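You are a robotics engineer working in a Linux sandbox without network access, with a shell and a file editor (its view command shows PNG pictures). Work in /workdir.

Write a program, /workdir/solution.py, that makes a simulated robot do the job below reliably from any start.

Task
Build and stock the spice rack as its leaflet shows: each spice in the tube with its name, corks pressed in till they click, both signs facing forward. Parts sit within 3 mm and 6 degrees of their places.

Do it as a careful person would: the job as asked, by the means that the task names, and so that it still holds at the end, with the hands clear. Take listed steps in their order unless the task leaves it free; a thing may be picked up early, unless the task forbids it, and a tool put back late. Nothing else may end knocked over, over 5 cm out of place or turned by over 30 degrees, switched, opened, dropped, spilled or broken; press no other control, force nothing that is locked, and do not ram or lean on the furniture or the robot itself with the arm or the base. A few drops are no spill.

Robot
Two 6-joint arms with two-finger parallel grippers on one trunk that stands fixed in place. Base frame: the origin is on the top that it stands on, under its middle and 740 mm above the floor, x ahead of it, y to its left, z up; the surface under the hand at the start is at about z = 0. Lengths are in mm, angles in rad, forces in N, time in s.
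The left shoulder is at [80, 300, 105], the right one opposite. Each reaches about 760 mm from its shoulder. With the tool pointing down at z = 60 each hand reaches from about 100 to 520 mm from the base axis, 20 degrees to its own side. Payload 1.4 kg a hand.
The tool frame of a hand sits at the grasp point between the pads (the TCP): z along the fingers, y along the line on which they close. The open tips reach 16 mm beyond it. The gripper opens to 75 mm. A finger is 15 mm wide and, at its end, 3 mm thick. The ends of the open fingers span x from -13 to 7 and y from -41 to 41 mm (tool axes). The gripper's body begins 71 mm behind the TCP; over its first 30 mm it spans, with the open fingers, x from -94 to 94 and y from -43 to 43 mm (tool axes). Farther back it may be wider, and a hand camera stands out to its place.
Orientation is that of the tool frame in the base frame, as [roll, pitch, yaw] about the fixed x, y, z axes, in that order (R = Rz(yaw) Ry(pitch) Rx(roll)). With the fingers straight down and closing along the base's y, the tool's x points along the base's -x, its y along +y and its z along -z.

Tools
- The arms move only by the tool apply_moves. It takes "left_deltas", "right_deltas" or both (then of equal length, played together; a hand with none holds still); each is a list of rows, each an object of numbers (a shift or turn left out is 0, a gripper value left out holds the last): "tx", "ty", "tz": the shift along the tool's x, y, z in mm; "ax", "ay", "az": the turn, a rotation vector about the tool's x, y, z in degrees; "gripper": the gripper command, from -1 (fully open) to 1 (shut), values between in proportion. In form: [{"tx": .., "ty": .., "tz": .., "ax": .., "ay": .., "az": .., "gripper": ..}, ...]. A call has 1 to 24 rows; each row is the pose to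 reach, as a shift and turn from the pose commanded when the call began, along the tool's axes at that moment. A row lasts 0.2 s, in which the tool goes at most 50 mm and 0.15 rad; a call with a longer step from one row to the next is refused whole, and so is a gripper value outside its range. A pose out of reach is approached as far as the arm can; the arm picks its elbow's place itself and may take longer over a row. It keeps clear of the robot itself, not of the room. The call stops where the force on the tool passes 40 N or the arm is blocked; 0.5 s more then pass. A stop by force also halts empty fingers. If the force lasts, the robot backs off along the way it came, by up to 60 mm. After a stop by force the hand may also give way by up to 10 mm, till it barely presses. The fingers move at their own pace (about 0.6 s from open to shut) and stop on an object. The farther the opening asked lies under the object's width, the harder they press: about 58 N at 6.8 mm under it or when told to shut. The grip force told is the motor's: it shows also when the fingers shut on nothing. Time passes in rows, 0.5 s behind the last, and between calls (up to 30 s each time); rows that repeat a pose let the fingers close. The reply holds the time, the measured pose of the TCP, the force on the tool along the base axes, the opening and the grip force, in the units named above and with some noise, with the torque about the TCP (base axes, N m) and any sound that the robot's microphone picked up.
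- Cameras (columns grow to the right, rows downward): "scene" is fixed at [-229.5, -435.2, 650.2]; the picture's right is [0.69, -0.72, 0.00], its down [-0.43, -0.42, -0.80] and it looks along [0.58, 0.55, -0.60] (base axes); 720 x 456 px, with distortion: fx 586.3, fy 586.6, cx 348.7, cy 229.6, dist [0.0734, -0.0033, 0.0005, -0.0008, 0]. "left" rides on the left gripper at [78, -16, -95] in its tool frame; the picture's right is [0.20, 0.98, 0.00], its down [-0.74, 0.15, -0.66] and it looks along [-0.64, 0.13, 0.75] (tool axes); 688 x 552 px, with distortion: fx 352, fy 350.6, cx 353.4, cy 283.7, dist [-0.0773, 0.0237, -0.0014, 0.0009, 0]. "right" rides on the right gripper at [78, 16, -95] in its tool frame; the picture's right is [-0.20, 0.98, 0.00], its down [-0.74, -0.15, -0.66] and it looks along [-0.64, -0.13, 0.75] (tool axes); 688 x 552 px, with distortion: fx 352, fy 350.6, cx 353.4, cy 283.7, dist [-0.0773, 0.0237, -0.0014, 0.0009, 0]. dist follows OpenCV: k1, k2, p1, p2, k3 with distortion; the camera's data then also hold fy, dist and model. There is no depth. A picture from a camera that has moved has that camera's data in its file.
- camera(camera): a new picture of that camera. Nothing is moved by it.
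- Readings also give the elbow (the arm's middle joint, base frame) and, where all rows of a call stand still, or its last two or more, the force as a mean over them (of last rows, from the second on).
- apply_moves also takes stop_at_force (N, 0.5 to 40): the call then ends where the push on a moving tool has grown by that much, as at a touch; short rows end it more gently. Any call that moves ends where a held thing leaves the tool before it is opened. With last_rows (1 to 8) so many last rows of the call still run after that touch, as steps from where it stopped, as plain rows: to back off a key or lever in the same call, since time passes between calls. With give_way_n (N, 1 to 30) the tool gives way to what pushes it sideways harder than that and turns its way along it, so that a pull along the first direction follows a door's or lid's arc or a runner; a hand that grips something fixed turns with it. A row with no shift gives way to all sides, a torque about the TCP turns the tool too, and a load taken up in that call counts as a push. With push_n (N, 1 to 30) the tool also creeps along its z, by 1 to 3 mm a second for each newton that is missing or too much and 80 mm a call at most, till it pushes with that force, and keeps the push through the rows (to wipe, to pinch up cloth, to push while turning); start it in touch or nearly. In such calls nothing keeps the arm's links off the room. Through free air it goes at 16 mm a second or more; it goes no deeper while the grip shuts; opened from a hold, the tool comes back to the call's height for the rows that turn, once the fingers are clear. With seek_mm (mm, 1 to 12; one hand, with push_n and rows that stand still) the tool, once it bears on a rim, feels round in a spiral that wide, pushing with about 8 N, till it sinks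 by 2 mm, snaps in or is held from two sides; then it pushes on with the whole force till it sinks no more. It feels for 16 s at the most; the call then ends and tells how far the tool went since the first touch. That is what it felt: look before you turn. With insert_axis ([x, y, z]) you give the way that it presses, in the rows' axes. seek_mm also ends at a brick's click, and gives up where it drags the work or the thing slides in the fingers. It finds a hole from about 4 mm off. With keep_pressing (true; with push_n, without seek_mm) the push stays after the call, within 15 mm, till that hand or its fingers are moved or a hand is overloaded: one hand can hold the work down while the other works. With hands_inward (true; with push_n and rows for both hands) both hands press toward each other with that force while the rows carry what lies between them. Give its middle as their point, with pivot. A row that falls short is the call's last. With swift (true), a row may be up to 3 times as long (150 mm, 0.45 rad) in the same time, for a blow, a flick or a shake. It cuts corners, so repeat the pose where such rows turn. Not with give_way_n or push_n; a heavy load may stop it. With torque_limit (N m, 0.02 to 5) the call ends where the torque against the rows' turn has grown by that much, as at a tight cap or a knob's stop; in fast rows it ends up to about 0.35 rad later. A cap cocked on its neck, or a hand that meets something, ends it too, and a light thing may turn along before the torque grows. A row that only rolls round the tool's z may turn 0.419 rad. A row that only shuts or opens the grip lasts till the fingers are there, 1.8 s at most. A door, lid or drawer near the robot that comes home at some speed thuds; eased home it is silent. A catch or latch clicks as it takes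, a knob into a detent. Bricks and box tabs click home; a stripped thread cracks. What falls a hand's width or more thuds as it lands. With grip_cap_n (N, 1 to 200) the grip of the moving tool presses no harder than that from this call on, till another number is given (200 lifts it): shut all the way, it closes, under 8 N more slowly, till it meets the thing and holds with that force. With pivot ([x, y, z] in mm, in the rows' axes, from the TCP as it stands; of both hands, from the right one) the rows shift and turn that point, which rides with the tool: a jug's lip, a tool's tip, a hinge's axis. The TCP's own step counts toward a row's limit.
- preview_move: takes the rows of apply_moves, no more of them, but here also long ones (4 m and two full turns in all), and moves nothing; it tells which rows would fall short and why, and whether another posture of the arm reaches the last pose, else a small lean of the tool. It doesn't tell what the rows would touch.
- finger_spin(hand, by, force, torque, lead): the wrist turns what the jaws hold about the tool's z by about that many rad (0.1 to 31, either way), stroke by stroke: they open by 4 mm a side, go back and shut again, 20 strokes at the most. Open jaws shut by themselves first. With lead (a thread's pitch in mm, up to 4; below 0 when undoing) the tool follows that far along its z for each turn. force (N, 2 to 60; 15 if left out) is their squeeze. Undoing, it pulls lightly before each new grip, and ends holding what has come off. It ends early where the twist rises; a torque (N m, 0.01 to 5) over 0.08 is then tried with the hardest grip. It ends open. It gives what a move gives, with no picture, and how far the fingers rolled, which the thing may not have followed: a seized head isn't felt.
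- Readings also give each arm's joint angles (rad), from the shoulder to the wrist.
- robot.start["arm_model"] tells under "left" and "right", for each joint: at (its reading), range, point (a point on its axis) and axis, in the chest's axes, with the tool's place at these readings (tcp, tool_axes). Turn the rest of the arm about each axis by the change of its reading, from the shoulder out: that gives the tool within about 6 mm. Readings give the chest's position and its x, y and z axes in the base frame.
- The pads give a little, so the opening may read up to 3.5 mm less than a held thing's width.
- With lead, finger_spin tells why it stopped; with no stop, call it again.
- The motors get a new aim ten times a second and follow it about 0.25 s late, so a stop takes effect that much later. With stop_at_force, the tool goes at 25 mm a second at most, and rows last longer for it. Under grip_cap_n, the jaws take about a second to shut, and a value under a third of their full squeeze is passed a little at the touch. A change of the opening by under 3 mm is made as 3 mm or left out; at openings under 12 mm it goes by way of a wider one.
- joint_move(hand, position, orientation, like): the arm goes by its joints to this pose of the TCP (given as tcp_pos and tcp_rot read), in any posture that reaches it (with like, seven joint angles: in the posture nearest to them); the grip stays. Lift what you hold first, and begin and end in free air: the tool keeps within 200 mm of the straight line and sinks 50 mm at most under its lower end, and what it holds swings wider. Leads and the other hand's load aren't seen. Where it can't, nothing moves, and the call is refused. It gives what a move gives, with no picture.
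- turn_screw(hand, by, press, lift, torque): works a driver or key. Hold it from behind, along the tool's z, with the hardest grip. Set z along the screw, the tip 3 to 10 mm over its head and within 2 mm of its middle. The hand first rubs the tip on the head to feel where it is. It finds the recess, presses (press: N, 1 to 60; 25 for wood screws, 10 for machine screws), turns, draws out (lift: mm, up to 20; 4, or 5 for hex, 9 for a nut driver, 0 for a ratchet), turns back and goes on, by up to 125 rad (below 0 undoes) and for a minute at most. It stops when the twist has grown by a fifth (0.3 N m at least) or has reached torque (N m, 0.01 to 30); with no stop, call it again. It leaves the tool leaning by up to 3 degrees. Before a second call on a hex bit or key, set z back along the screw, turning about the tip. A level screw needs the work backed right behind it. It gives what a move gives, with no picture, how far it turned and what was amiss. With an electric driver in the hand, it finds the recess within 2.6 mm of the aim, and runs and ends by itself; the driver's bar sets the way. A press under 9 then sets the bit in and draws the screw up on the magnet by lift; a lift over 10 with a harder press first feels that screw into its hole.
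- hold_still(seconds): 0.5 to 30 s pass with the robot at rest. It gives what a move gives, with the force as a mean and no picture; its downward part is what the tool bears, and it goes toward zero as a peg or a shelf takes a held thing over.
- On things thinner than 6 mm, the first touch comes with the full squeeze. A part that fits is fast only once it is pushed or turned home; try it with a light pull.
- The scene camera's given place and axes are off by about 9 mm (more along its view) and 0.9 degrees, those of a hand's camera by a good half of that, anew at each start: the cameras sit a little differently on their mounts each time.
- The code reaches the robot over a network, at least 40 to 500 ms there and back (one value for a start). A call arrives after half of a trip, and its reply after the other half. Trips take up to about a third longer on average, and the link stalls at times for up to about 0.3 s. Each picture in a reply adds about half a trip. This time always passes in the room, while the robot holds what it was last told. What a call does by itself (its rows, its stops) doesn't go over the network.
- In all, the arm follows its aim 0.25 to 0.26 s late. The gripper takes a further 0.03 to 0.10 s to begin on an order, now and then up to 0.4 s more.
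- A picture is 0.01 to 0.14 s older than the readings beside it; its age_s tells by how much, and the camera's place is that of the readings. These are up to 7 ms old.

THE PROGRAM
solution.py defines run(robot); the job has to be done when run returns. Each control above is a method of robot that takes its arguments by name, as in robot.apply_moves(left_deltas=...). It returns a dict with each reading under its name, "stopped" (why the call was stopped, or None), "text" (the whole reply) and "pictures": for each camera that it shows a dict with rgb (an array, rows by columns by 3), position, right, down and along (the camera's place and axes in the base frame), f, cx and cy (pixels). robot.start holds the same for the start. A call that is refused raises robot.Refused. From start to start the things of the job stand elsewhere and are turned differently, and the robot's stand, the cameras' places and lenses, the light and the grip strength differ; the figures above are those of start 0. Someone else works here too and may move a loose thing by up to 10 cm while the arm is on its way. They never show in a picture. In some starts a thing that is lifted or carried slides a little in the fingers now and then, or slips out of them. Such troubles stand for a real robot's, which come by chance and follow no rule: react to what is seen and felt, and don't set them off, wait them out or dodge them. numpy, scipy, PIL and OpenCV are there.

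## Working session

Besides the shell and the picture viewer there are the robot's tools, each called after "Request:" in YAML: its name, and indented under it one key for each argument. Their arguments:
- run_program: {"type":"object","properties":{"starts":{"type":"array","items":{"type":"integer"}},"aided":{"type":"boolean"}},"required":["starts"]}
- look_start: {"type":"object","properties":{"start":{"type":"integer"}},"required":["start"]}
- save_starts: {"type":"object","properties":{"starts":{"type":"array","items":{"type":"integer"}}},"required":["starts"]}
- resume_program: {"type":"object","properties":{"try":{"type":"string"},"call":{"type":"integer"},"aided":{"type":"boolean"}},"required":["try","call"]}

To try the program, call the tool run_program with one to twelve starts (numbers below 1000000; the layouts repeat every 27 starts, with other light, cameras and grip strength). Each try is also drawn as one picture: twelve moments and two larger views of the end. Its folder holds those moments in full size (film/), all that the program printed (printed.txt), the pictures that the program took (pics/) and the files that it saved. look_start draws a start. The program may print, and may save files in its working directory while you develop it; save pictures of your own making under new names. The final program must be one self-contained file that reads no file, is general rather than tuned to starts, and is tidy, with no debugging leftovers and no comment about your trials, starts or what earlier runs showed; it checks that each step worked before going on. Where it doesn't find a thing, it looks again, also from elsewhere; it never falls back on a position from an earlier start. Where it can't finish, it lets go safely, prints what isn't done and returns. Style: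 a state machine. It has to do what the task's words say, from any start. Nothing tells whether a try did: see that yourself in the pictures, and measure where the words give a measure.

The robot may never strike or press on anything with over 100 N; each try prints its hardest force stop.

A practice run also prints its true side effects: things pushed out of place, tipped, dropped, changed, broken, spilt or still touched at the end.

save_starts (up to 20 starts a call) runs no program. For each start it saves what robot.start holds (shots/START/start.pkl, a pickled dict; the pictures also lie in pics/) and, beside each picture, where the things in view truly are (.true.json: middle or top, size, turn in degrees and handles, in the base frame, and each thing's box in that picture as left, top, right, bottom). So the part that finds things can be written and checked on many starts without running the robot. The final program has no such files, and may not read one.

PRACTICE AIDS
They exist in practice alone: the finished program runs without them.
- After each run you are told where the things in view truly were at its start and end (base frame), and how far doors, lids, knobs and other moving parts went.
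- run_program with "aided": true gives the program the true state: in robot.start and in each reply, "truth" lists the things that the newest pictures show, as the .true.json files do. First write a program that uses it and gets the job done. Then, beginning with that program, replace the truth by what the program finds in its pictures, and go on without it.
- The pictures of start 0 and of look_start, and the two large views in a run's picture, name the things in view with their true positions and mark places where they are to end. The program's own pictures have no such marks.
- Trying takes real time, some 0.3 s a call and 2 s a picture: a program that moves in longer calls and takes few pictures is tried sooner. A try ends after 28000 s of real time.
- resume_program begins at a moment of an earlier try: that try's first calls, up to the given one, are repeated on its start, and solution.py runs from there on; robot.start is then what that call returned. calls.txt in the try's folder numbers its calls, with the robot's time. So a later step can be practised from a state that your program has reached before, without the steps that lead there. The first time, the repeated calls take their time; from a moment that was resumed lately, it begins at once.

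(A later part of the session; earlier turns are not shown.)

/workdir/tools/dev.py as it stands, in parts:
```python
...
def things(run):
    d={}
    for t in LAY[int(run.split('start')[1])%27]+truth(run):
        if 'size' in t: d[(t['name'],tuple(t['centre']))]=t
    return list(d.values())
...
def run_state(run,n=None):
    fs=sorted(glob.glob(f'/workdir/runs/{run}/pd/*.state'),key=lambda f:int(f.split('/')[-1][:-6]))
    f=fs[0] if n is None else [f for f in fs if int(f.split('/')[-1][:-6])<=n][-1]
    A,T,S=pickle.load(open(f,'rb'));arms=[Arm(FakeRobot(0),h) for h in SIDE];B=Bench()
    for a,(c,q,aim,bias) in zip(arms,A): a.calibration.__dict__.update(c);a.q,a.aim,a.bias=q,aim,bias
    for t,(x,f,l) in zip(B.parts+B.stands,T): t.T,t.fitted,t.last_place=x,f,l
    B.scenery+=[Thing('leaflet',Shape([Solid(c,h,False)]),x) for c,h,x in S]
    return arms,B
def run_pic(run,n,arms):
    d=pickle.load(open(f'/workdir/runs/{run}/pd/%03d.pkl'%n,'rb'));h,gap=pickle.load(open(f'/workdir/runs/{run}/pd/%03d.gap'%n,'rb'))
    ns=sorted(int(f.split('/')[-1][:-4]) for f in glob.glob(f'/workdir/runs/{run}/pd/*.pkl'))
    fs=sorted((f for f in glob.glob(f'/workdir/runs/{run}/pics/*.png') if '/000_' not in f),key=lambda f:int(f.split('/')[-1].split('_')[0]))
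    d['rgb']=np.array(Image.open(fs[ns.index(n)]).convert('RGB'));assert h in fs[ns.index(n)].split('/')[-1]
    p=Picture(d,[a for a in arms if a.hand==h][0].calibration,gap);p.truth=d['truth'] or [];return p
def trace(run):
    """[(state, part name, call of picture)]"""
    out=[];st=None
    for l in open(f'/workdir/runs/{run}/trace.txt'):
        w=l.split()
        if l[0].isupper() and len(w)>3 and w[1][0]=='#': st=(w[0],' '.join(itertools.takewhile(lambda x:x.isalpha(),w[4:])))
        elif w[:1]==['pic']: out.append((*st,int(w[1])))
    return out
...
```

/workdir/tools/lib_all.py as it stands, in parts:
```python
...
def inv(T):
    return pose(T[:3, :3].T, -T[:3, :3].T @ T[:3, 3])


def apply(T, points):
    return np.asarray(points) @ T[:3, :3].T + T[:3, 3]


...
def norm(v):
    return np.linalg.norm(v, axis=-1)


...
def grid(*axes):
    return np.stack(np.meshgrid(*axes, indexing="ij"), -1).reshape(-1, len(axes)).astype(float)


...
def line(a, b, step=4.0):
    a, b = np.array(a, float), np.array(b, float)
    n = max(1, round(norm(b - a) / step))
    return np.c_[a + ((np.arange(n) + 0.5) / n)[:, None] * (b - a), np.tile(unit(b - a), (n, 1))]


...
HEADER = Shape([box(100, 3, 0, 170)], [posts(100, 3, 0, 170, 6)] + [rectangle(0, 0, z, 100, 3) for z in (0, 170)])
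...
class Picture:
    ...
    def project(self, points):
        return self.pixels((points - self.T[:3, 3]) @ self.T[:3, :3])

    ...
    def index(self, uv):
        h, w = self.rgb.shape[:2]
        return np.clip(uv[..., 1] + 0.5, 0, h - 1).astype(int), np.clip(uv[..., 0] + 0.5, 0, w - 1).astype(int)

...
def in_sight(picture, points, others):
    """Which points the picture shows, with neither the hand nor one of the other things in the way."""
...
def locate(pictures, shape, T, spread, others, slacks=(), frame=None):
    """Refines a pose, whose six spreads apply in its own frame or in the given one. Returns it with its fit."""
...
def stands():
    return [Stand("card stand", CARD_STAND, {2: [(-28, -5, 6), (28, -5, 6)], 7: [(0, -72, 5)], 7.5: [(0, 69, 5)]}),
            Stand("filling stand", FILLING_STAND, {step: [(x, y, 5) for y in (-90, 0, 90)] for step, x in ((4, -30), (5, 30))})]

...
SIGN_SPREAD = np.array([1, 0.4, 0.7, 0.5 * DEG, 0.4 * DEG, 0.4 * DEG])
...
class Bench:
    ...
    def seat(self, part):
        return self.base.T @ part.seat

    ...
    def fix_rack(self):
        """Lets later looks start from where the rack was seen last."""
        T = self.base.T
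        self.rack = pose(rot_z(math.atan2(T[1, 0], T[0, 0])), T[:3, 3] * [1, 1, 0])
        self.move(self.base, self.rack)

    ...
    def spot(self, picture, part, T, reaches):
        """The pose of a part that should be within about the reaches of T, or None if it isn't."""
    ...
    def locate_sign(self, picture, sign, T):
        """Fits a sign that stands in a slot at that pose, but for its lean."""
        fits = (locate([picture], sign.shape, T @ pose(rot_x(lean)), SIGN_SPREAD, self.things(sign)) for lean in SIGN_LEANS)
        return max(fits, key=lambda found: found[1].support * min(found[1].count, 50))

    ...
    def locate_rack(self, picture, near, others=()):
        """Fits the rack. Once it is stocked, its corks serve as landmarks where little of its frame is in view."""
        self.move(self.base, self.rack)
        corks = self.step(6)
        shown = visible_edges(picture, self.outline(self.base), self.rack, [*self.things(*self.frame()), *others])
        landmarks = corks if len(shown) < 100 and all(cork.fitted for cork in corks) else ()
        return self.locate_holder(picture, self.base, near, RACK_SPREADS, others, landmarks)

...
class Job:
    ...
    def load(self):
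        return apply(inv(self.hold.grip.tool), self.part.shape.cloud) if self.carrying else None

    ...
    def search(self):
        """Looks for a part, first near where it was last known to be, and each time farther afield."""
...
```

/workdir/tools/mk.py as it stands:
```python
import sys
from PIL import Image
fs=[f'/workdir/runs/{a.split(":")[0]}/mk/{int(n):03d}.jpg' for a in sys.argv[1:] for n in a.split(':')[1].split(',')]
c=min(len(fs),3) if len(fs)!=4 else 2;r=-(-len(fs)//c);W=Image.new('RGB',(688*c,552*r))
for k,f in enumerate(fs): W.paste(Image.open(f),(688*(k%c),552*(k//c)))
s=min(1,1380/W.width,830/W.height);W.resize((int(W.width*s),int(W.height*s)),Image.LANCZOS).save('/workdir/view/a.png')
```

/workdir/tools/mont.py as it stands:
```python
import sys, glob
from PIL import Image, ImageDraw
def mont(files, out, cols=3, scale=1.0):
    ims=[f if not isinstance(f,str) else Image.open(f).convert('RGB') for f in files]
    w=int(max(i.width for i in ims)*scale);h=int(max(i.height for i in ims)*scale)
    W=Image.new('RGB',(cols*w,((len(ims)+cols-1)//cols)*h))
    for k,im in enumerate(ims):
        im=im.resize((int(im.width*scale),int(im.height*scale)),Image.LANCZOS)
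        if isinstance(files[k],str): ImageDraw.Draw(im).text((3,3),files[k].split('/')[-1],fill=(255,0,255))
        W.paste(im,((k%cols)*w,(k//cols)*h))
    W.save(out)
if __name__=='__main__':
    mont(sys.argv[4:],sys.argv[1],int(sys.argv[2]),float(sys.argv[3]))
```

View /workdir/view/a.png

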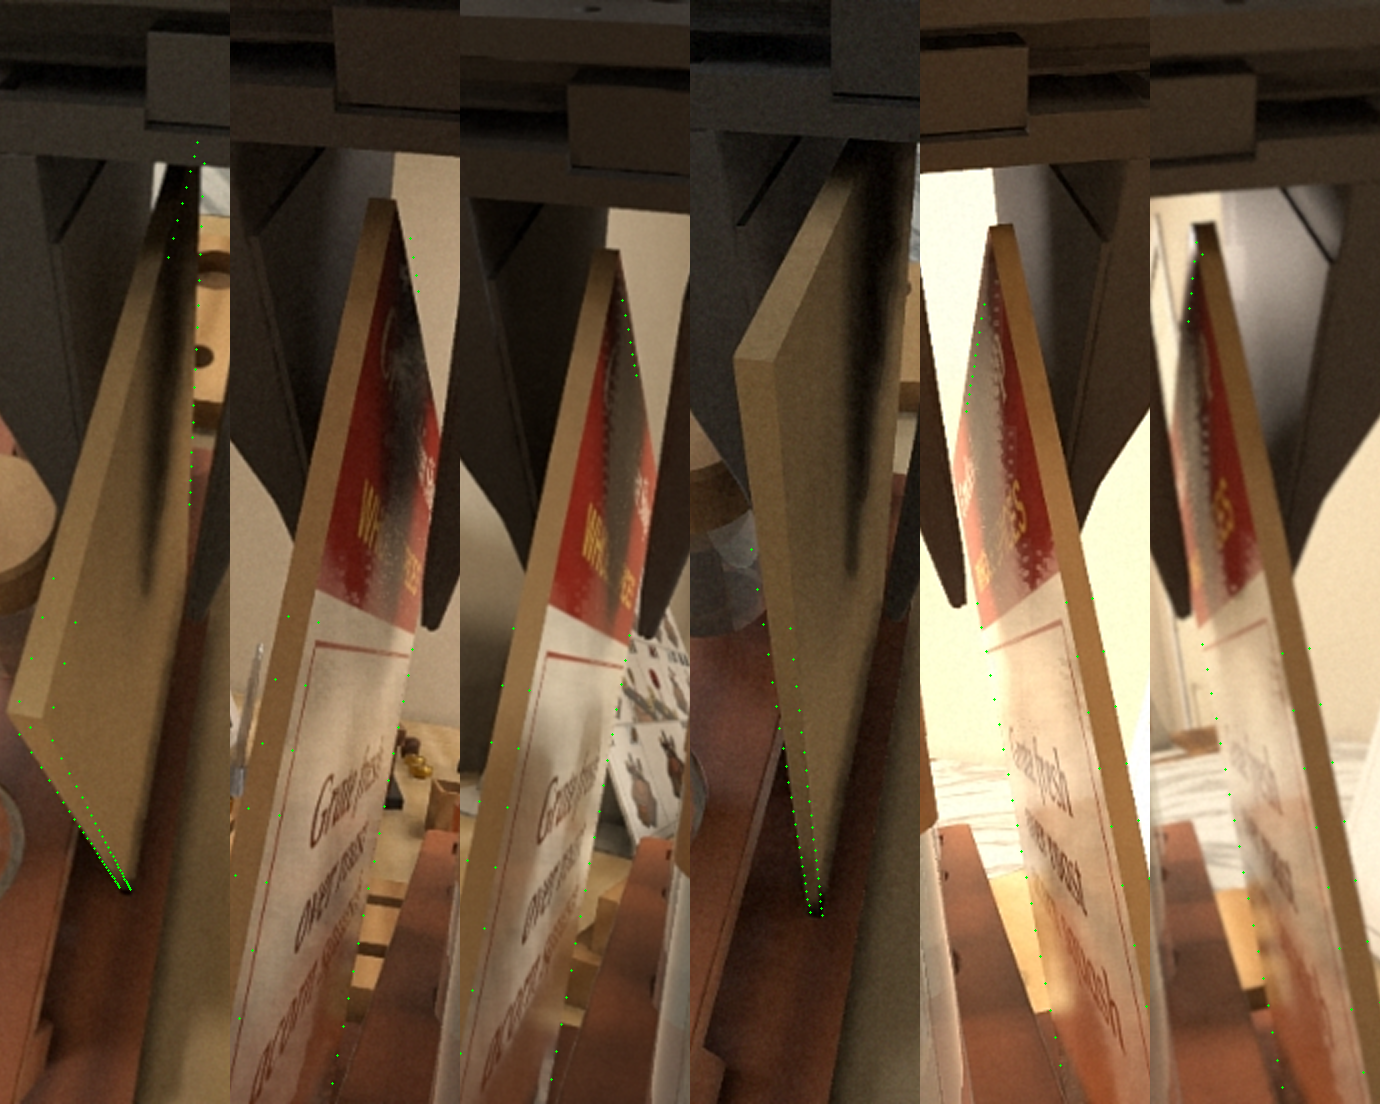

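```bash
cd /workdir; cat > /tmp/a.py <<'E'
from dev import *
import collections
out=collections.defaultdict(list)
for run in sys.argv[1:]:
    ns=[t[2] for t in trace(run) if t[0]=='BALANCE']
    arms,B=run_state(run);B.fix_rack();h=B.parts[-1];B.base.fitted=True
    for n in ns:
        p=run_pic(run,n,arms)
        hs=[t for t in p.truth if t['name']=='header sign'];b=[t for t in p.truth if t['name']=='rack base']
        if not hs or not b or p.gap<18: continue
        y=np.radians(b[0]['yaw']);d=np.array(hs[0]['centre'])-b[0]['centre']
        tb=abs(-np.sin(y)*d[0]+np.cos(y)*d[1])-35
        h.T=B.seat(h)
        B.locate_rack(p,h.T[:3,3]);seat=B.seat(h)
        T,f=B.locate_sign(p,h,seat)
        out[int(np.sign(tb))*hs[0]['tilt']].append(round(apply(inv(seat)@T,HEADER.middle)[1],1))
for k in sorted(out): print(k,sorted(map(float,out[k])))
E
grep -n "self.gap\|gap" lib/40_vision.py | head -5; (tools/py /tmp/a.py 029_start112 029_start61 029_start72 > /tmp/o1 2>&1 &  tools/py /tmp/a.py 029_start80 029_start84 029_start98 029_start95 > /tmp/o2 2>&1; wait); cat /tmp/o1 /tmp/o2; grep -v -E "^    [a-z_]+ +sup|   pic|follow lag" runs/029_start117/trace.txt | sed -n 8,70p | cut -c1-150
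```

```text
37:    def __init__(self, data, calibration, gap):
44:        self.gap = gap
79:            for piece in fingers(self.gap) + list(PALM_PIECES):
   sightings red tube 76@141,442,0(-52,-76) 67@520,504,0(27,-35) 65@151,557,0(-5,2)
   sightings cork of the red tube 60@160,-83,1(-32,-77) 59@249,-7,1(-32,-81) 54@179,50,1(-33,-76)
   plan header sign r59(1.5,0.6) cpu55
REACH #72 t130 r277 header sign [452.5  65.6   5.9]
   lean spo 0.3
GRASP #77 t169 r291 header sign
   lean spo 0.2
   gap 2.2
CARRY #88 t201 r307 header sign
AIM #89 t205 r310 header sign 0
   sink 11.0 True [ 2.5  4.4 11.1  5.6 -2.2 -0.5] [-5.  -0.6]
   sink 6.0 False [ 2.   2.1 14.1  1.  -0.8 -0. ] [ 2.4 -0.6]
AIM #101 t256 r352 header sign 1
   sink 11.0 True [ 2.4  5.3 12.4  5.9 -2.3 -0.2] [-5.  -1.5]
   sink 6.0 True [ 1.2  2.7  8.8  0.8 -0.6 -0.3] [ 2.4 -1.5]
   sink -2 False [ 1.5  2.8  7.2  1.2 -0.8 -0. ] [ 2.4 -1.5]
AIM #114 t313 r398 header sign 2
   sink 11.0 True [ 2.6  4.5 13.5  6.  -2.2  0. ] [-5.   0.3]
   sink 6.0 False [ 2.   1.7 14.4  1.1 -0.5 -0.1] [2.4 0.3]
AIM #127 t370 r441 header sign 3
   sink 11.0 True [ 2.   4.4 12.3  5.6 -2.4 -0.2] [-5.  -2.4]
   sink 6.0 False [ 1.5  1.6 12.7  0.8 -0.9 -0.4] [ 2.4 -2.4]
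AIM #139 t421 r480 header sign 4
   sink 11.0 True [ 3.4  4.1 13.6  5.8 -2.2 -0.1] [-5.   1.2]
   sink 6.0 False [ 2.   1.7 12.1  0.8 -0.3 -0.1] [2.4 1.2]
AIM #152 t478 r522 header sign 5
   sink 11.0 True [ 1.9  2.5 12.8  5.8 -2.2 -0.3] [-2.5 -0.6]
   sink 6.0 True [ 1.3  0.7  7.5  0.4 -0.5 -0.3] [ 2.4 -0.6]
   sink -2 False [ 1.7  1.1  7.7  0.8 -0.8 -0.3] [ 2.4 -0.6]
AIM #165 t534 r564 header sign 6
   sink 11.0 True [ 3.7  8.2 15.   6.2 -2.3 -0. ] [-7.5 -0.6]
   sink 6.0 False [ 0.6  1.  11.3  0.8 -0.2 -0.4] [ 2.4 -0.6]
AIM #177 t585 r607 header sign 7
   sink 11.0 True [ 2.1  4.  14.8  5.7 -2.6 -0.5] [-5.  -3.3]
   sink 6.0 False [ 0.5  0.7 11.2  0.6 -0.7 -0.4] [ 2.4 -3.3]
AIM #189 t637 r653 header sign 8
   sink 11.0 True [ 5.4  7.  15.   6.5 -2.2 -0.1] [-5.   2.1]
   sink 6.0 False [ 1.8 -0.1 11.5  1.  -0.2 -0.2] [2.4 2.1]
AIM #202 t693 r707 header sign 9
   sink 11.0 True [ 1.1  2.1 13.1  5.6 -2.2 -0.3] [-2.5 -1.5]
   sink 6.0 True [ 0.6  0.   9.6  0.5 -0.5 -0.4] [ 2.4 -1.5]
AIM #214 t744 r741 header sign 10
   sink 11.0 True [ 4.4  8.5 15.8  6.2 -2.5 -0.2] [-7.5  0.3]
   sink 6.0 True [ 0.4 -0.6  8.   0.5 -0.1 -0.3] [2.4 0.3]
   sink -2 False [ 0.9  0.6  7.8  1.  -0.6 -0.3] [2.4 0.3]
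AIM #227 t801 r780 header sign 11
  TROUBLE something is in the right arm's way
RECOVER #231 t818 r792 header sign
   gap 2.2
REPLAN #234 t822 r794 header sign
   plan header sign r59(0.0,0.5) cpu61
CARRY #234 t822 r794 header sign
AIM #235 t823 r795 header sign 0
   sink 11.0 True [ 3.1  6.7 15.5  6.2 -2.5 -0.1] [-5.  -0.6]
   sink 6.0 True [-0.1 -0.8  8.5  0.3 -0.2 -0.2] [ 2.4 -0.6]
   sink -2 False [ 1.1  0.8  8.5  1.1 -0.5 -0.2] [ 2.4 -0.6]
AIM #249 t885 r832 header sign 1
  TROUBLE something is in the right arm's way
RECOVER #257 t919 r853 header sign
   gap 2.2
REPLAN #260 t922 r855 header sign
   plan header sign r59(0.0,0.5) cpu62
CARRY #260 t922 r855 header sign
```

```bash
cd /workdir; cat /tmp/o1 /tmp/o2; sed -n '/^AIM #101/,/^AIM #114/p' runs/029_start117/trace.txt | cut -c1-150; grep -v -E "^    [a-z_]+ +sup|   pic|follow lag|lean" runs/029_start95/trace.txt | sed -n '/EXP C -1/,$p' | head -40| cut -c1-150; python tools/mk.py 029_start117:104,107
```

```text
AIM #101 t256 r352 header sign 1
   pic 102
    look_at_grip sup 0.93 n  40 [-0.3  0.   0.1 -0.1 -0.   0. ] w2.5
    locate_holder sup 0.87 n  31 [ 1.4  4.5  3.3  0.2  0.  -0.1] w2.5
   pic 106
    look_at_grip sup 0.91 n  40 [-0.2 -0.1  0.1 -0.  -0.  -0. ] w2.5
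    locate_holder sup 0.00 n   0 [0. 0. 0. 0. 0. 0.] w2.5
   sink 11.0 True [ 2.4  5.3 12.4  5.9 -2.3 -0.2] [-5.  -1.5]
   sink 6.0 True [ 1.2  2.7  8.8  0.8 -0.6 -0.3] [ 2.4 -1.5]
   sink -2 False [ 1.5  2.8  7.2  1.2 -0.8 -0. ] [ 2.4 -1.5]
AIM #114 t313 r398 header sign 2
EXP C -1 -1.6:-4/2 -1.0:+2/2 -0.4:-5/3 1.2:-5/3 1.5:-4/3 1.4:-5/3 3.1:-5/3
RELEASE #301 t1004 r815 header sign
   plan header sign l0(2.2,2.2) cpu62
REACH #303 t1010 r818 header sign [422.3 278.6  10. ]
GRASP #308 t1025 r823 header sign
   gap 2.0
CARRY #317 t1048 r832 header sign
AIM #318 t1050 r834 header sign 0
   sink 11.0 False [ 0.1  3.7 16.3  5.7 -0.9  0.1] [-5.  -0.6]
   sink 6.0 False [ 1.3 -5.1 11.6 -0.5 -0.7  0.1] [ 2.4 -0.6]
AIM #330 t1106 r864 header sign 1
   sink 11.0 True [-0.6 -4.5 12.9 -6.  -0.2  0.1] [ 5.  -1.5]
   sink 6.0 False [ 0.2 -2.3 11.6 -1.2 -0.5  0.1] [-2.4 -1.5]
AIM #343 t1169 r901 header sign 2
REPLAN #344 t1169 r903 header sign
   plan header sign l4(0.0,3.2) cpu66
CARRY #344 t1169 r903 header sign
AIM #345 t1172 r904 header sign 0
   sink 11.0 False [ 1.8  3.9 16.9  5.7 -3.9  0.1] [-5.  -0.6]
   sink 6.0 False [ 2.8 -0.4 13.5  0.3 -2.9  0. ] [ 2.4 -0.6]
AIM #357 t1228 r933 header sign 1
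   sink 11.0 False [-0.6  3.8 17.1  5.8 -3.7  0.1] [-5.  -1.5]
   sink 6.0 False [ 0.7 -0.7 13.7  0.4 -2.9  0.3] [ 2.4 -1.5]
AIM #369 t1284 r956 header sign 2
   sink 11.0 False [ 2.2  2.5 16.2  5.5 -3.9  0.3] [-5.   0.3]
   sink 6.0 True [ 3.8 -2.4  7.2  0.2 -2.3  0.1] [2.4 0.3]
   sink -2 False [ 4.3 -2.1  6.8  0.1 -1.6  0.1] [2.4 0.3]
   pressed [ 3.9 -2.2  7.2  0.3 -1.5 -0.1]
AIM #384 t1354 r985 header sign 3
   sink 11.0 False [-0.3  4.3 16.5  5.8 -3.7  0.1] [-5.  -2.4]
   sink 6.0 False [ 0.8 -2.5 12.3 -0.2 -2.8  0.1] [ 2.4 -2.4]
AIM #396 t1410 r1007 header sign 4
   sink 11.0 True [ 1.8  3.9 15.8  5.7 -3.5  0.1] [-5.   1.2]
   sink 6.0 True [ 3.4 -2.2  7.1  0.2 -2.   0.1] [2.4 1.2]
   sink -2 False [ 3.7 -1.9  6.2  0.2 -1.2 -0.1] [2.4 1.2]
   pressed [ 3.6 -2.3  7.   0.2 -1.1 -0.2]
AIM #411 t1480 r1037 header sign 5
   sink 11.0 True [ 1.8  2.2 14.6  5.9 -3.8  0.1] [-2.5 -0.6]
   sink 6.0 True [ 2.1 -2.7  7.7  0.2 -2.   0.2] [ 2.4 -0.6]
   sink -2 False [ 2.6 -3.1  7.1  0.1 -1.4 -0. ] [ 2.4 -0.6]Traceback (most recent call last):
  File "/workdir/tools/mk.py", line 5, in <module>
    for k,f in enumerate(fs): W.paste(Image.open(f),(688*(k%c),552*(k//c)))
                                      ~~~~~~~~~~^^^
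    fp = builtins.open(filename, "rb")
FileNotFoundError: [Errno 2] No such file or directory: '/workdir/runs/029_start117/mk/104.jpg'
```

```bash
cd /workdir; cat /tmp/o1 /tmp/o2; cat > tools/hp.py <<'E'
import glob,sys,re
for run in sorted(sum((glob.glob(f'runs/{a}_start*') for a in sys.argv[2:]),[])):
    out=[];on=False;cur=None
    for l in open(run+'/trace.txt'):
        if l[0].isupper():
            if cur: out.append(cur)
            cur=None;on=l.startswith('AIM') and sys.argv[1] in l
            if l.startswith('BALANCE'): out.append('|')
        m=re.match(r'   (sink \S+ \w+|pressed) \[(.*?)\]',l)
        if on and m: cur=(cur+'/' if cur else '')+('p' if m[1]=='pressed' else '')+'%.0f'%float(m[2].split()[2])
    print(run[5:].replace('_start',':'),' '.join(out))
E
python tools/hp.py header 024 026 028 | cut -c1-200; ps aux | grep a.py | head -3
```

```text
024:57 12/6/-2/p-4 |
024:59 
024:61 9/6/0/p1 | 18/6/1/p1 |
024:63 
024:65 13/6/1/p2 |
024:69 12/5/-1/p-0 |
024:70 
024:72 18/13 10/5/2/p2 | 16/12 11/3/-0/p1 |
024:73 19/8/2/p4 | 12/8/1/p2 |
024:74 11/5/4/p5 |
024:77 15/10 13/5/-3/p0 |
024:80 12/8/4/p4 |
026:104 11/7/-1/p0 |
026:81 12/9/0/p-1 |
026:82 11/5/0/p0 |
026:83 15/12 11/5/-0/p0 |
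026:85 
026:86 12/6/0/p2 |
026:87 12/7/-1/p-7 |
026:89 13/8/0/p0 |
026:90 
026:91 20/14 10/7/2/p3 |
026:93 10/8/2/p2 |
026:97 
028:100 13/6/1/p1 |
028:102 10/5/-0/p-0 |
028:103 9/6/0/p1 |
028:105 12/6/1/p1 |
028:106 10/7/2/p2 |
028:112 13/8/2/p2 | 10/7/2/p2 |
028:117 14/6/3/p1 |
028:124 11/6/-1/p-0 |
028:84 12/6/-1/p-4 |
028:94 17/11 16/12 16/8/8 12/8/7 14/7/7/p7 11/6/6/p6 14/7/6/p7 21/19 14/7/6/p6 12/6/5/p6 |
028:95 11/6/4/p5 |
028:98 12/9/2/p2 | 12/7/1/p2 | 10/7/1/p2 |
agent    13937  0.0  0.0   4320  2676 ?        S    20:31   0:00 grep a.py
```

```bash
cd /workdir; sed -n 30,93p lib/40_vision.py; cat > /tmp/a.py <<'E'
from dev import *
import lib_all,re
for run in sys.argv[1:]:
    tr=trace(run);ix=[k for k,t in enumerate(tr) if t[0]=='GRASP' and 'header' in t[1]]
    if not ix: continue
    k=ix[0];ns=[tr[k-1][2],tr[k][2]]
    txt=open(f'/workdir/runs/{run}/trace.txt').read()
    txt=txt[txt.index('   pic %d\n'%ns[1]):];m=re.search(r'pressed \[(.*?)\]',txt)
    out=[]
    for sz in(0.7,4):
        lib_all.SIGN_SPREAD[2]=sz
        arms,B=run_state(run,ns[0]);B.fix_rack();h=B.parts[-1];T=h.T
        for n in ns:
            p=run_pic(run,n,arms);R=B.spot(p,h,T,(1.5,4));T=T if R is None else R
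            f=B.locate_sign(p,h,T)[1]
            out.append('%.1f(%.2f,%d,sd%.1f)'%(T[2,3],f.support,f.count,sz*np.sqrt(np.linalg.inv(f.information)[2,2])))
        out.append('stand%.1f |'%B.stands[0].T[2,3])
    print(run,*out,'err',m and m[1].split()[2],'regrip' if 'REGRIP' in txt else '')
E
cat tools/par; tools/par /tmp/a.py $(cd runs; ls -d 026_* 028_*)
```

```text
    e = np.stack([np.maximum(across[k] - 1.5 * across[k - ORIENTATIONS // 2], 0) / level for k in range(ORIENTATIONS)]) ** 2
    return e / (1 + e)


class Picture:
    """A picture from a hand camera, with the joint angles and the opening that it was taken at."""

    def __init__(self, data, calibration, gap):
        self.rgb = np.ascontiguousarray(data["rgb"], np.uint8)
        self.focal = np.array([data["f"], data.get("fy", data["f"])], float)
        self.centre = np.array([data["cx"], data["cy"]], float)
        self.dist = np.array(data.get("dist", np.zeros(5)), float)
        self.calibration = calibration
        self.hand = calibration.hand
        self.gap = gap
        self.q = inverse(self.hand, told_pose(data) @ inv(calibration.told_mount))
        self.T = calibration.camera(self.q)
        self.clear = None

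    @functools.lru_cache(7)
    def smooth(self):
        return cv2.GaussianBlur(self.rgb.astype(np.float32), (0, 0), 0.8)

    def pixels(self, c):
        """The pixels of points given in the camera's frame."""
        n = np.clip(c[..., :2] / np.maximum(c[..., 2:], 1.0), -3, 3)
        x, y = n[..., 0], n[..., 1]
        k1, k2, p1, p2, k3 = self.dist
        r2 = x * x + y * y
        gain = 1 + r2 * (k1 + r2 * (k2 + r2 * k3))
        bent = np.stack([x * gain + 2 * p1 * x * y + p2 * (r2 + 2 * x * x),
                         y * gain + 2 * p2 * x * y + p1 * (r2 + 2 * y * y)], -1)
        return np.where(c[..., 2:] > 1.0, bent * self.focal + self.centre, -1e3)

    def project(self, points):
        return self.pixels((points - self.T[:3, 3]) @ self.T[:3, :3])

    def rays(self, uv):
        K = np.array([[self.focal[0], 0, self.centre[0]], [0, self.focal[1], self.centre[1]], [0, 0, 1]])
        return cv2.undistortPoints(np.asarray(uv, float)[:, None], K, self.dist)[:, 0]

    def index(self, uv):
        h, w = self.rgb.shape[:2]
        return np.clip(uv[..., 1] + 0.5, 0, h - 1).astype(int), np.clip(uv[..., 0] + 0.5, 0, w - 1).astype(int)

    def clear_mask(self):
        """Where the picture isn't covered by the hand that took it."""
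        if self.clear is None:
            covered = np.zeros(self.rgb.shape[:2], np.uint8)
            for piece in fingers(self.gap) + list(PALM_PIECES):
                uv = self.pixels(apply(inv(self.calibration.mount), piece))
                cv2.fillConvexPoly(covered, cv2.convexHull(np.rint(uv[uv[:, 0] != -1e3]).astype(np.int32)), 1)
            covered[[0, -1]] = covered[:, [0, -1]] = 1
            self.clear = cv2.dilate(covered, np.ones((9, 9), np.uint8)) == 0
        return self.clear

    def shows(self, uv):
        return self.clear_mask()[self.index(uv)]

    @functools.lru_cache(14)
    def edge_strength(self, slack):
        """For each orientation, how clear an edge runs within so many pixels, from 0 to 255."""
        disc = cv2.getStructuringElement(cv2.MORPH_ELLIPSE, (2 * slack + 1, 2 * slack + 1))
        return np.stack([cv2.GaussianBlur(cv2.dilate((255 * e).astype(np.uint8), disc), (0, 0), 0.3 + slack / 2)
#!/bin/bash
# par script args... : splits args over two processes
s=$1; shift; A=(); B=(); i=0
for a in "$@"; do if ((i++%2)); then B+=($a); else A+=($a); fi; done
/workdir/tools/build.sh
export OMP_NUM_THREADS=1 OPENBLAS_NUM_THREADS=1 PYTHONDONTWRITEBYTECODE=1 PYTHONPATH=$PYTHONPATH:/workdir/tools
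python $s ${A[@]} > /tmp/a.txt 2>&1 & python $s ${B[@]} > /tmp/b.txt 2>&1; wait; sort -s -n -k1,1 /tmp/a.txt /tmp/b.txt
026_start104 4.4(0.67,42,sd0.7) 4.6(0.46,76,sd0.6) stand1.2 | 4.4(0.67,42,sd4.0) 4.4(0.47,74,sd1.3) stand1.2 | err 0.3 
026_start82 6.4(0.78,104,sd0.7) 5.1(0.83,73,sd0.2) stand0.8 | 6.0(0.79,104,sd1.1) 5.1(0.83,73,sd0.2) stand0.8 | err 0.3 
026_start87 4.4(0.75,43,sd0.7) 4.3(0.56,72,sd0.3) stand-0.1 | 4.8(0.79,43,sd1.7) 4.4(0.55,73,sd0.4) stand-0.1 | err -6.6 regrip
026_start90 6.8(0.87,82,sd0.2) 8.0(0.82,66,sd0.6) stand3.3 | 6.7(0.87,82,sd0.2) 8.2(0.84,66,sd1.1) stand3.3 | err None 
026_start93 5.1(0.86,99,sd0.4) 6.1(0.95,67,sd0.4) stand1.4 | 5.3(0.85,99,sd0.5) 6.1(0.95,67,sd0.4) stand1.4 | err 2.5 
026_start81 4.2(0.60,73,sd0.1) 3.4(0.66,69,sd0.5) stand-0.3 | 4.2(0.58,73,sd0.1) 3.0(0.64,67,sd0.8) stand-0.3 | err -0.6 
026_start83 5.8(0.80,83,sd0.6) 5.8(0.88,70,sd0.3) stand1.8 | 4.7(0.81,83,sd0.9) 5.7(0.88,70,sd0.3) stand1.8 | err 0. 
026_start86 3.8(0.60,43,sd0.7) 3.3(0.49,74,sd0.4) stand-0.4 | 3.6(0.61,44,sd1.8) 3.3(0.50,75,sd0.4) stand-0.4 | err 2.2 
026_start89 4.7(0.84,94,sd0.4) 4.7(0.83,71,sd0.5) stand0.5 | 4.6(0.84,94,sd0.4) 5.2(0.84,72,sd0.7) stand0.4 | err 0.3 
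026_start91 5.0(0.81,78,sd0.2) 6.3(0.84,63,sd0.6) stand2.3 | 5.0(0.81,78,sd0.2) 6.6(0.87,63,sd1.1) stand2.3 | err 3. 
028_start100 5.0(0.77,94,sd0.4) 5.8(0.83,70,sd0.5) stand1.1 | 5.0(0.77,94,sd0.4) 5.9(0.83,69,sd0.6) stand1.1 | err 1.4 
028_start103 3.5(0.80,81,sd0.2) 4.2(0.78,70,sd0.6) stand0.1 | 3.5(0.80,81,sd0.2) 4.8(0.80,71,sd0.8) stand0.1 | err 1.4 
028_start106 4.2(0.76,82,sd0.1) 4.7(0.71,65,sd0.6) stand0.4 | 4.2(0.76,82,sd0.1) 4.8(0.72,66,sd1.1) stand0.4 | err 2. 
028_start117 6.5(0.87,81,sd0.2) 7.6(0.83,65,sd0.6) stand2.9 | 6.6(0.88,81,sd0.3) 7.9(0.84,65,sd1.1) stand3.0 | err 1.2 
028_start84 1.6(0.70,105,sd0.7) 1.9(0.45,79,sd0.7) stand-1.3 | 2.1(0.70,105,sd2.9) 2.4(0.38,64,sd0.6) stand-1.3 | err -3.9 regrip
028_start95 3.5(0.78,50,sd0.7) 2.4(0.71,105,sd0.6) stand-0.7 | 5.2(0.89,51,sd1.9) 4.1(0.75,104,sd1.4) stand-0.7 | err 4.6 
028_start102 4.8(0.88,79,sd0.2) 4.7(0.91,67,sd0.5) stand0.8 | 4.8(0.88,79,sd0.2) 4.5(0.91,67,sd0.8) stand0.8 | err -0.2 
028_start105 5.6(0.79,80,sd0.2) 6.4(0.91,63,sd0.6) stand2.6 | 5.6(0.79,80,sd0.2) 6.6(0.91,63,sd1.1) stand2.6 | err 1. 
028_start112 3.5(0.85,79,sd0.1) 4.9(0.79,70,sd0.6) stand0.2 | 3.5(0.85,79,sd0.2) 5.0(0.79,70,sd0.9) stand0.2 | err 2. 
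028_start124 5.6(0.45,55,sd0.6) 4.5(0.70,91,sd0.6) stand0.2 | 5.7(0.44,55,sd0.9) 6.1(0.72,90,sd1.1) stand0.2 | err -0.2 
028_start94 7.2(0.74,105,sd0.4) 7.8(0.88,73,sd0.4) stand3.4 | 7.3(0.73,104,sd0.6) 7.7(0.88,72,sd0.6) stand3.4 | err 7. 
028_start98 4.2(0.81,101,sd0.4) 4.9(0.91,64,sd0.5) stand0.6 | 4.6(0.81,101,sd0.6) 4.9(0.92,64,sd0.6) stand0.6 | err 1.8 
```

```bash
cd /workdir; sed -n '/^GRASP.*header/,/^AIM.*header sign 3/p' runs/028_start94/trace.txt | cut -c1-110 | head -42; ls runs/028_start94/mk | tail -32 | tr '\n' ' '
```

```text
GRASP #503 t1558 r1263 header sign
   pic 509
    locate_holder sup 0.82 n  96 [0.2 0.7 0.7 0.  0.1 0.1] w2.5
   lean spo 0.4
    spot_sign    sup 0.87 n  72 [ 0.2 -0.3 -0.1  0.1  0.1  0. ] w1
   gap 2.1
   pic 514
    look_at_grip sup 0.90 n  43 [ 0.3  0.2 -0.1 -0.1  0.1  0.1] w2.5
CARRY #514 t1590 r1277 header sign
AIM #515 t1594 r1281 header sign 0
   pic 516
    look_at_grip sup 0.92 n  43 [-0.   0.   0.1 -0.  -0.  -0. ] w2.5
    locate_holder sup 0.68 n 330 [-0.6 -0.7  0.5 -0.3  0.3 -0.3] w2.5
   pic 518
    look_at_grip sup 0.90 n  43 [ 0.1  0.1  0.  -0.  -0.  -0. ] w2.5
    locate_holder sup 0.67 n 333 [-1.1 -1.1  0.8 -0.4  0.3 -0.4] w2.5
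   sink 11.0 False [ 0.2  2.8 16.6  5.4 -0.5 -0.2] [-5.  -0.6]
   sink 6.0 False [ 0.7 -6.1 11.4 -0.7 -0.6 -0.3] [ 2.4 -0.6]
AIM #525 t1635 r1317 header sign 1
   pic 526
    look_at_grip sup 0.78 n  43 [ 0.1  0.1  0.   0.  -0.  -0. ] w2.5
    locate_holder sup 0.66 n 332 [-1.  -1.1  0.7 -0.3  0.3 -0.3] w2.5
   pic 529
    look_at_grip sup 0.89 n  43 [-0.1  0.   0.  -0.  -0.1 -0. ] w2.5
    locate_holder sup 0.66 n 328 [-1.1 -1.2  0.9 -0.4  0.2 -0.4] w2.5
   sink 11.0 False [-1.   1.6 16.4  5.4 -0.6 -0. ] [-5.  -1.5]
   sink 6.0 False [ 1.2 -5.9 11.6 -0.5 -0.9 -0.3] [ 2.4 -1.5]
AIM #534 t1671 r1348 header sign 2
   pic 535
    look_at_grip sup 0.76 n  43 [-0.2 -0.   0.1 -0.  -0.   0. ] w2.5
    locate_holder sup 0.67 n 328 [-0.6 -0.2  0.8 -0.3  0.3 -0.2] w2.5
   pic 539
    look_at_grip sup 0.91 n  43 [ 0.  -0.   0.1  0.1 -0.1 -0.1] w2.5
    locate_holder sup 0.65 n 334 [-0.6 -0.4  0.9 -0.4  0.2 -0.3] w2.5
   sink 11.0 True [ 1.2  5.3 15.5  5.9 -0.5  0.1] [-5.   0.3]
   sink 6.0 True [ 0.8  1.   7.9  0.6 -0.3  0.2] [2.4 0.3]
   sink -2 False [ 1.1  0.5  7.8  0.1 -0.8  0.5] [2.4 0.3]
AIM #545 t1717 r1394 header sign 3
503.jpg 509.jpg 514.jpg 516.jpg 518.jpg 526.jpg 529.jpg 535.jpg 539.jpg 546.jpg 550.jpg 559.jpg 563.jpg 573.jpg 575.jpg 579.jpg 589.jpg 591.jpg 595.jpg 605.jpg 607.jpg 611.jpg 619.jpg 623.jpg 634.jpg 636.jpg 640.jpg 650.jpg 657.jpg 660.jpg 664.jpg 668.jpg 
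```

```bash
cd /workdir; python - <<'E'
import pickle
for n in(509,514,516,518,526,529,535,539,546,550,573,575,579,589,650,657):
    d=pickle.load(open('runs/028_start94/pd/%03d.pkl'%n,'rb'))
    h=[t for t in d['truth'] if t['name']=='header sign']
    import numpy as np
    if h: print(n,h[0]['centre'],h[0]['tilt'],h[0]['foot_top_z'],'cam z - centre z %.1f'%(d['position'][2]-h[0]['centre'][2]),'dist %.1f'%np.linalg.norm(np.array(d['position'])-h[0]['centre']))
E
python tools/mk.py 028_start94:509,514,518,573,650,657
```

```text
509 [412.0, -136.0, 90.0] 0 [5.0, 175.0] cam z - centre z 65.6 dist 133.1
514 [411.0, -135.0, 135.0] 0 [50.0, 221.0] cam z - centre z 66.2 dist 133.9
516 [385.0, 96.0, 118.0] 0 [32.0, 203.0] cam z - centre z 61.5 dist 135.8
518 [386.0, 91.0, 115.0] 6 [25.0, 204.0] cam z - centre z 73.6 dist 136.1
526 [384.0, 90.0, 115.0] 1 [29.0, 201.0] cam z - centre z 59.9 dist 136.0
529 [385.0, 90.0, 114.0] 6 [25.0, 204.0] cam z - centre z 74.6 dist 136.5
535 [383.0, 90.0, 115.0] 1 [29.0, 201.0] cam z - centre z 60.3 dist 136.7
539 [387.0, 91.0, 109.0] 4 [21.0, 197.0] cam z - centre z 80.7 dist 141.2
546 [388.0, 94.0, 108.0] 2 [22.0, 194.0] cam z - centre z 68.2 dist 140.2
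550 [385.0, 91.0, 109.0] 4 [20.0, 197.0] cam z - centre z 80.5 dist 139.8
573 [386.0, 94.0, 96.0] 1 [10.0, 181.0] cam z - centre z 68.7 dist 139.9
575 [388.0, 93.0, 107.0] 1 [21.0, 192.0] cam z - centre z 68.6 dist 139.3
579 [386.0, 88.0, 108.0] 5 [18.0, 197.0] cam z - centre z 80.9 dist 139.3
589 [386.0, 93.0, 95.0] 1 [10.0, 181.0] cam z - centre z 69.2 dist 139.1
650 [386.0, 93.0, 95.0] 1 [10.0, 180.0] cam z - centre z 68.5 dist 138.5
657 [386.0, 93.0, 95.0] 1 [10.0, 180.0] cam z - centre z 68.8 dist 139.5
```

View /workdir/view/a.png

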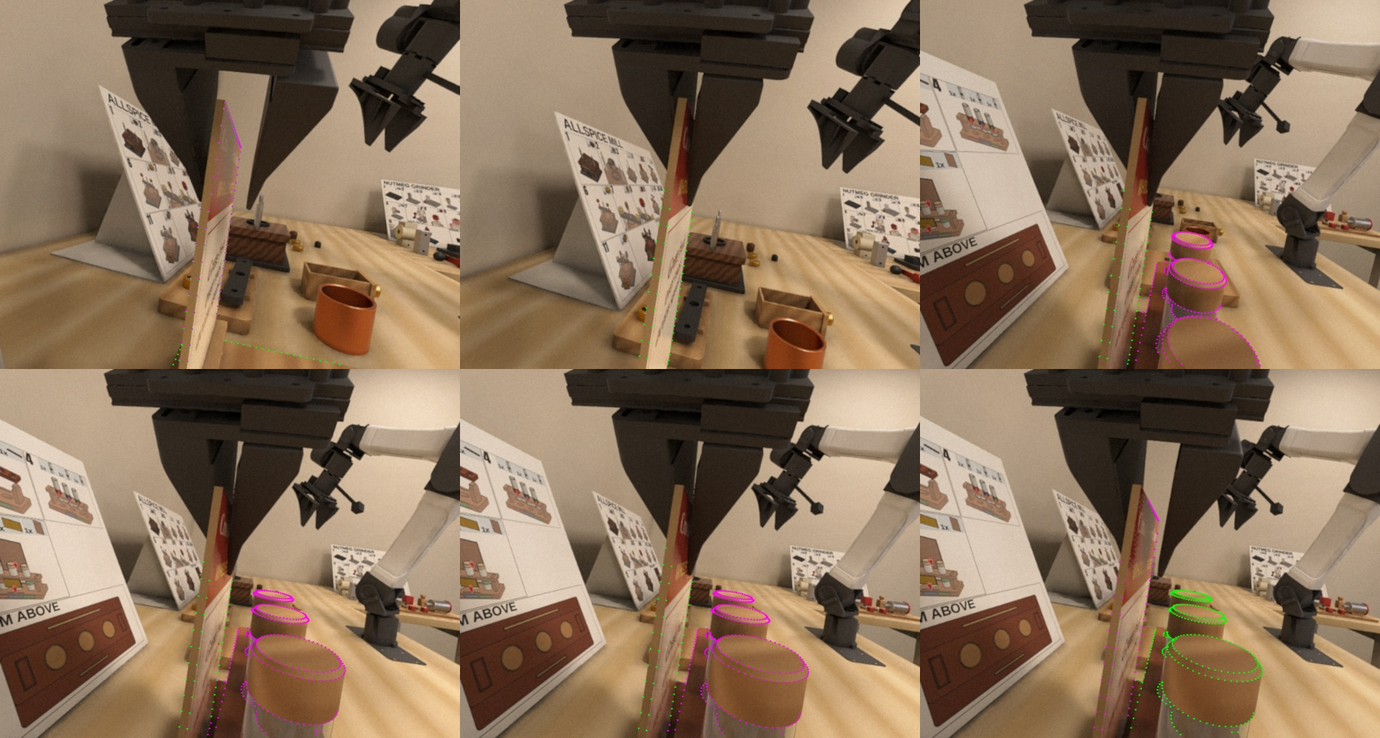

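```bash
cd /workdir; sed -n 72,85p tools/dev.py; cat > /tmp/a.py <<'E'
from dev import *
ims=[]
for run in ['028_start95','028_start102','028_start105','028_start106','028_start94']:
    ns=[t[2] for t in trace(run) if t[0] in('SURVEY','INSPECT','SEARCH')]
    arms,B=run_state(run);B.fix_rack();h=B.parts[-1]
    best=None
    for f in sorted(glob.glob(f'runs/{run}/pd/*.gap'))[:26]:
        n=int(f.split('/')[-1][:-4]);p=run_pic(run,n,arms)
        pts=apply(h.T,grid([-50,0,50],[-1.6],[60,120,170]))
        eye=apply(inv(h.T),p.T[:3,3])-[0,0,120]
        s=in_sight(p,pts,[]).mean()*-eye[1]/norm(eye)**2
        if best is None or s>best[0]: best=(s,p)
    p=best[1];T,f=locate([p],HEADER,h.T,np.array([2,2,2,.01,.01,.01]),B.things(h),(4,2))
    g=grid(np.arange(180,-5,-.25),np.arange(-55,55,.5))
    uv=p.project(apply(T,np.c_[g[:,1],0*g[:,0]-1.5,g[:,0]])).astype(np.float32).reshape(740,220,2)
    im=cv2.remap(p.rgb,uv[...,0],uv[...,1],cv2.INTER_CUBIC)
    for z in range(0,180,10):
        cv2.line(im,(0,(180-z)*4),(8,(180-z)*4),(0,255,0));cv2.putText(im,str(z),(10,(180-z)*4+4),0,.35,(0,255,0))
    ims.append(im);print(run,f.support,f.count)
Image.fromarray(np.hstack(ims)).save('view/a.png')
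E
tools/py /tmp/a.py
```

```text
def rectify(p,F,ext,res):
    xs=np.arange(ext[0],ext[1],res);ys=np.arange(ext[3],ext[2],-res);P=apply(F,np.stack([*np.meshgrid(xs,ys),np.zeros((len(ys),len(xs)))],-1))
    uv=p.project(P).astype(np.float32);im=cv2.remap(p.rgb,uv[...,0],uv[...,1],cv2.INTER_CUBIC).astype(np.float32);im[~p.shows(uv)]=np.nan;return im
def ruled(im,ext,res,step=10):
    im=np.nan_to_num(im).astype(np.uint8).copy()
    for x in np.arange(np.ceil(ext[0]/step)*step,ext[1],step):
        u=int(round((x-ext[0])/res));cv2.putText(im,'%d'%x,(u-8,12),0,0.35,(0,0,255))
        for y in np.arange(np.ceil(ext[2]/step)*step,ext[3],step):
            v=int(round((ext[3]-y)/res));cv2.circle(im,(u,v),1,(0,255,255),-1)
            if x<ext[0]+step: cv2.putText(im,'%d'%y,(2,v+3),0,0.35,(0,0,255))
    return Image.fromarray(im)
warnings.simplefilter('ignore')
from types import SimpleNamespace as NS
NAMES={'rack base':'rack base','rack upright':'upright','top rail':'rail','red-labelled tube':'red tube','blue-labelled tube':'blue tube','green-labelled tube':'green tube','long cinnamon bark':'cinnamon','vanilla pod bundle':'vanilla','lemongrass stalk':'lemongrass','cork stopper':'cork','header sign':'header sign','price sign':'price sign'}
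028_start95 0.6435405765078327 118
028_start102 0.6990711977172577 118
028_start105 0.8488400457524398 47
028_start106 0.6996703684878564 118
028_start94 0.7050203289682433 118
```

View /workdir/view/a.png

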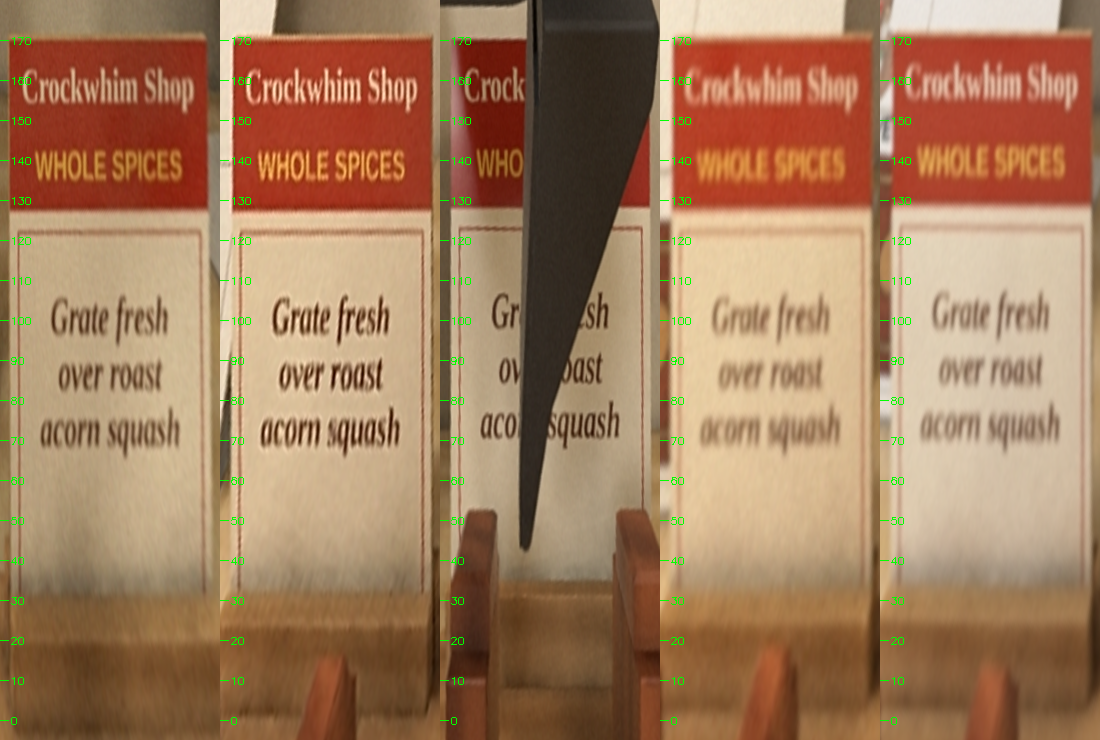

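```bash
cd /workdir; sed -n 1,58p lib/30_shapes.py | grep -n -A7 "^def line\|^def rectangle\|^def posts"; grep -n "shows(\|clear_mask" lib/*.py; grep -n "mount" lib/50_calibrate.py | head -20; sed -n '/def from_above/,/^$/p' lib/65_find.py
```

```text
7:def line(a, b, step=4.0):
8-    a, b = np.array(a, float), np.array(b, float)
9-    n = max(1, round(norm(b - a) / step))
10-    return np.c_[a + ((np.arange(n) + 0.5) / n)[:, None] * (b - a), np.tile(unit(b - a), (n, 1))]
11-
12-
13-def circle(x, y, z, radius, step=3.0):
14-    a = np.linspace(0, 2 * math.pi, round(2 * math.pi * radius / step), endpoint=False)
--
18:def rectangle(x, y, z, length, width, corner=0.0, step=4.0):
19-    p = np.array([[1, 1, 0], [-1, 1, 0], [-1, -1, 0], [1, -1, 0]]) * [length / 2, width / 2, 0] + [x, y, z]
20-    sides = zip(p, np.roll(p, -1, 0))
21-    return np.vstack([line(a + corner * unit(b - a), b - corner * unit(b - a), step) for a, b in sides])
22-
23-
24:def posts(length, width, z0, z1, step=4.0):
25-    return np.vstack([line((x, y, z0), (x, y, z1), step) for x, y in grid([-1, 1], [-1, 1]) * [length / 2, width / 2]])
26-
27-
28-@dataclass
29-class Solid:
30-    """A box, or an upright cylinder, in the frame of its part."""
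31-    centre: np.ndarray
lib/40_vision.py:75:    def clear_mask(self):
lib/40_vision.py:86:    def shows(self, uv):
lib/40_vision.py:87:        return self.clear_mask()[self.index(uv)]
lib/40_vision.py:174:    seen = picture.shows(picture.project(points))
lib/50_calibrate.py:27:        mask = cv2.erode(p.clear_mask().astype(np.uint8), np.ones((9, 9), np.uint8))
lib/65_find.py:23:            weight = picture.shows(uv) * np.clip(2.5 - norm(points - picture.T[:3, 3]) / 300, 0, 1)
lib/65_find.py:96:    near = [p for p in pictures if p.shows(p.project(points)).any()]
lib/70_arm.py:172:        self.last_picture.clear_mask()
11:def fit_mount(calibration, pictures):
14:        return inv(calibration.told_mount @ twist(x * MOUNT_SPREAD))
18:    calibration.mount = inv(to_camera(fit.x))
70:        self.mounts = [c.mount for c in self.calibrations]
83:        p.calibration.mount = twist(arm[9:]) @ self.mounts[k]
def from_above(shape, rest):
    """The edge samples of a thing at rest, as seen from high over it."""
    edges = shape.outline(apply(inv(rest), 1e4 * Z + X))
    return np.c_[apply(rest, edges[:, :3]), edges[:, 3:] @ rest[:3, :3].T]
```

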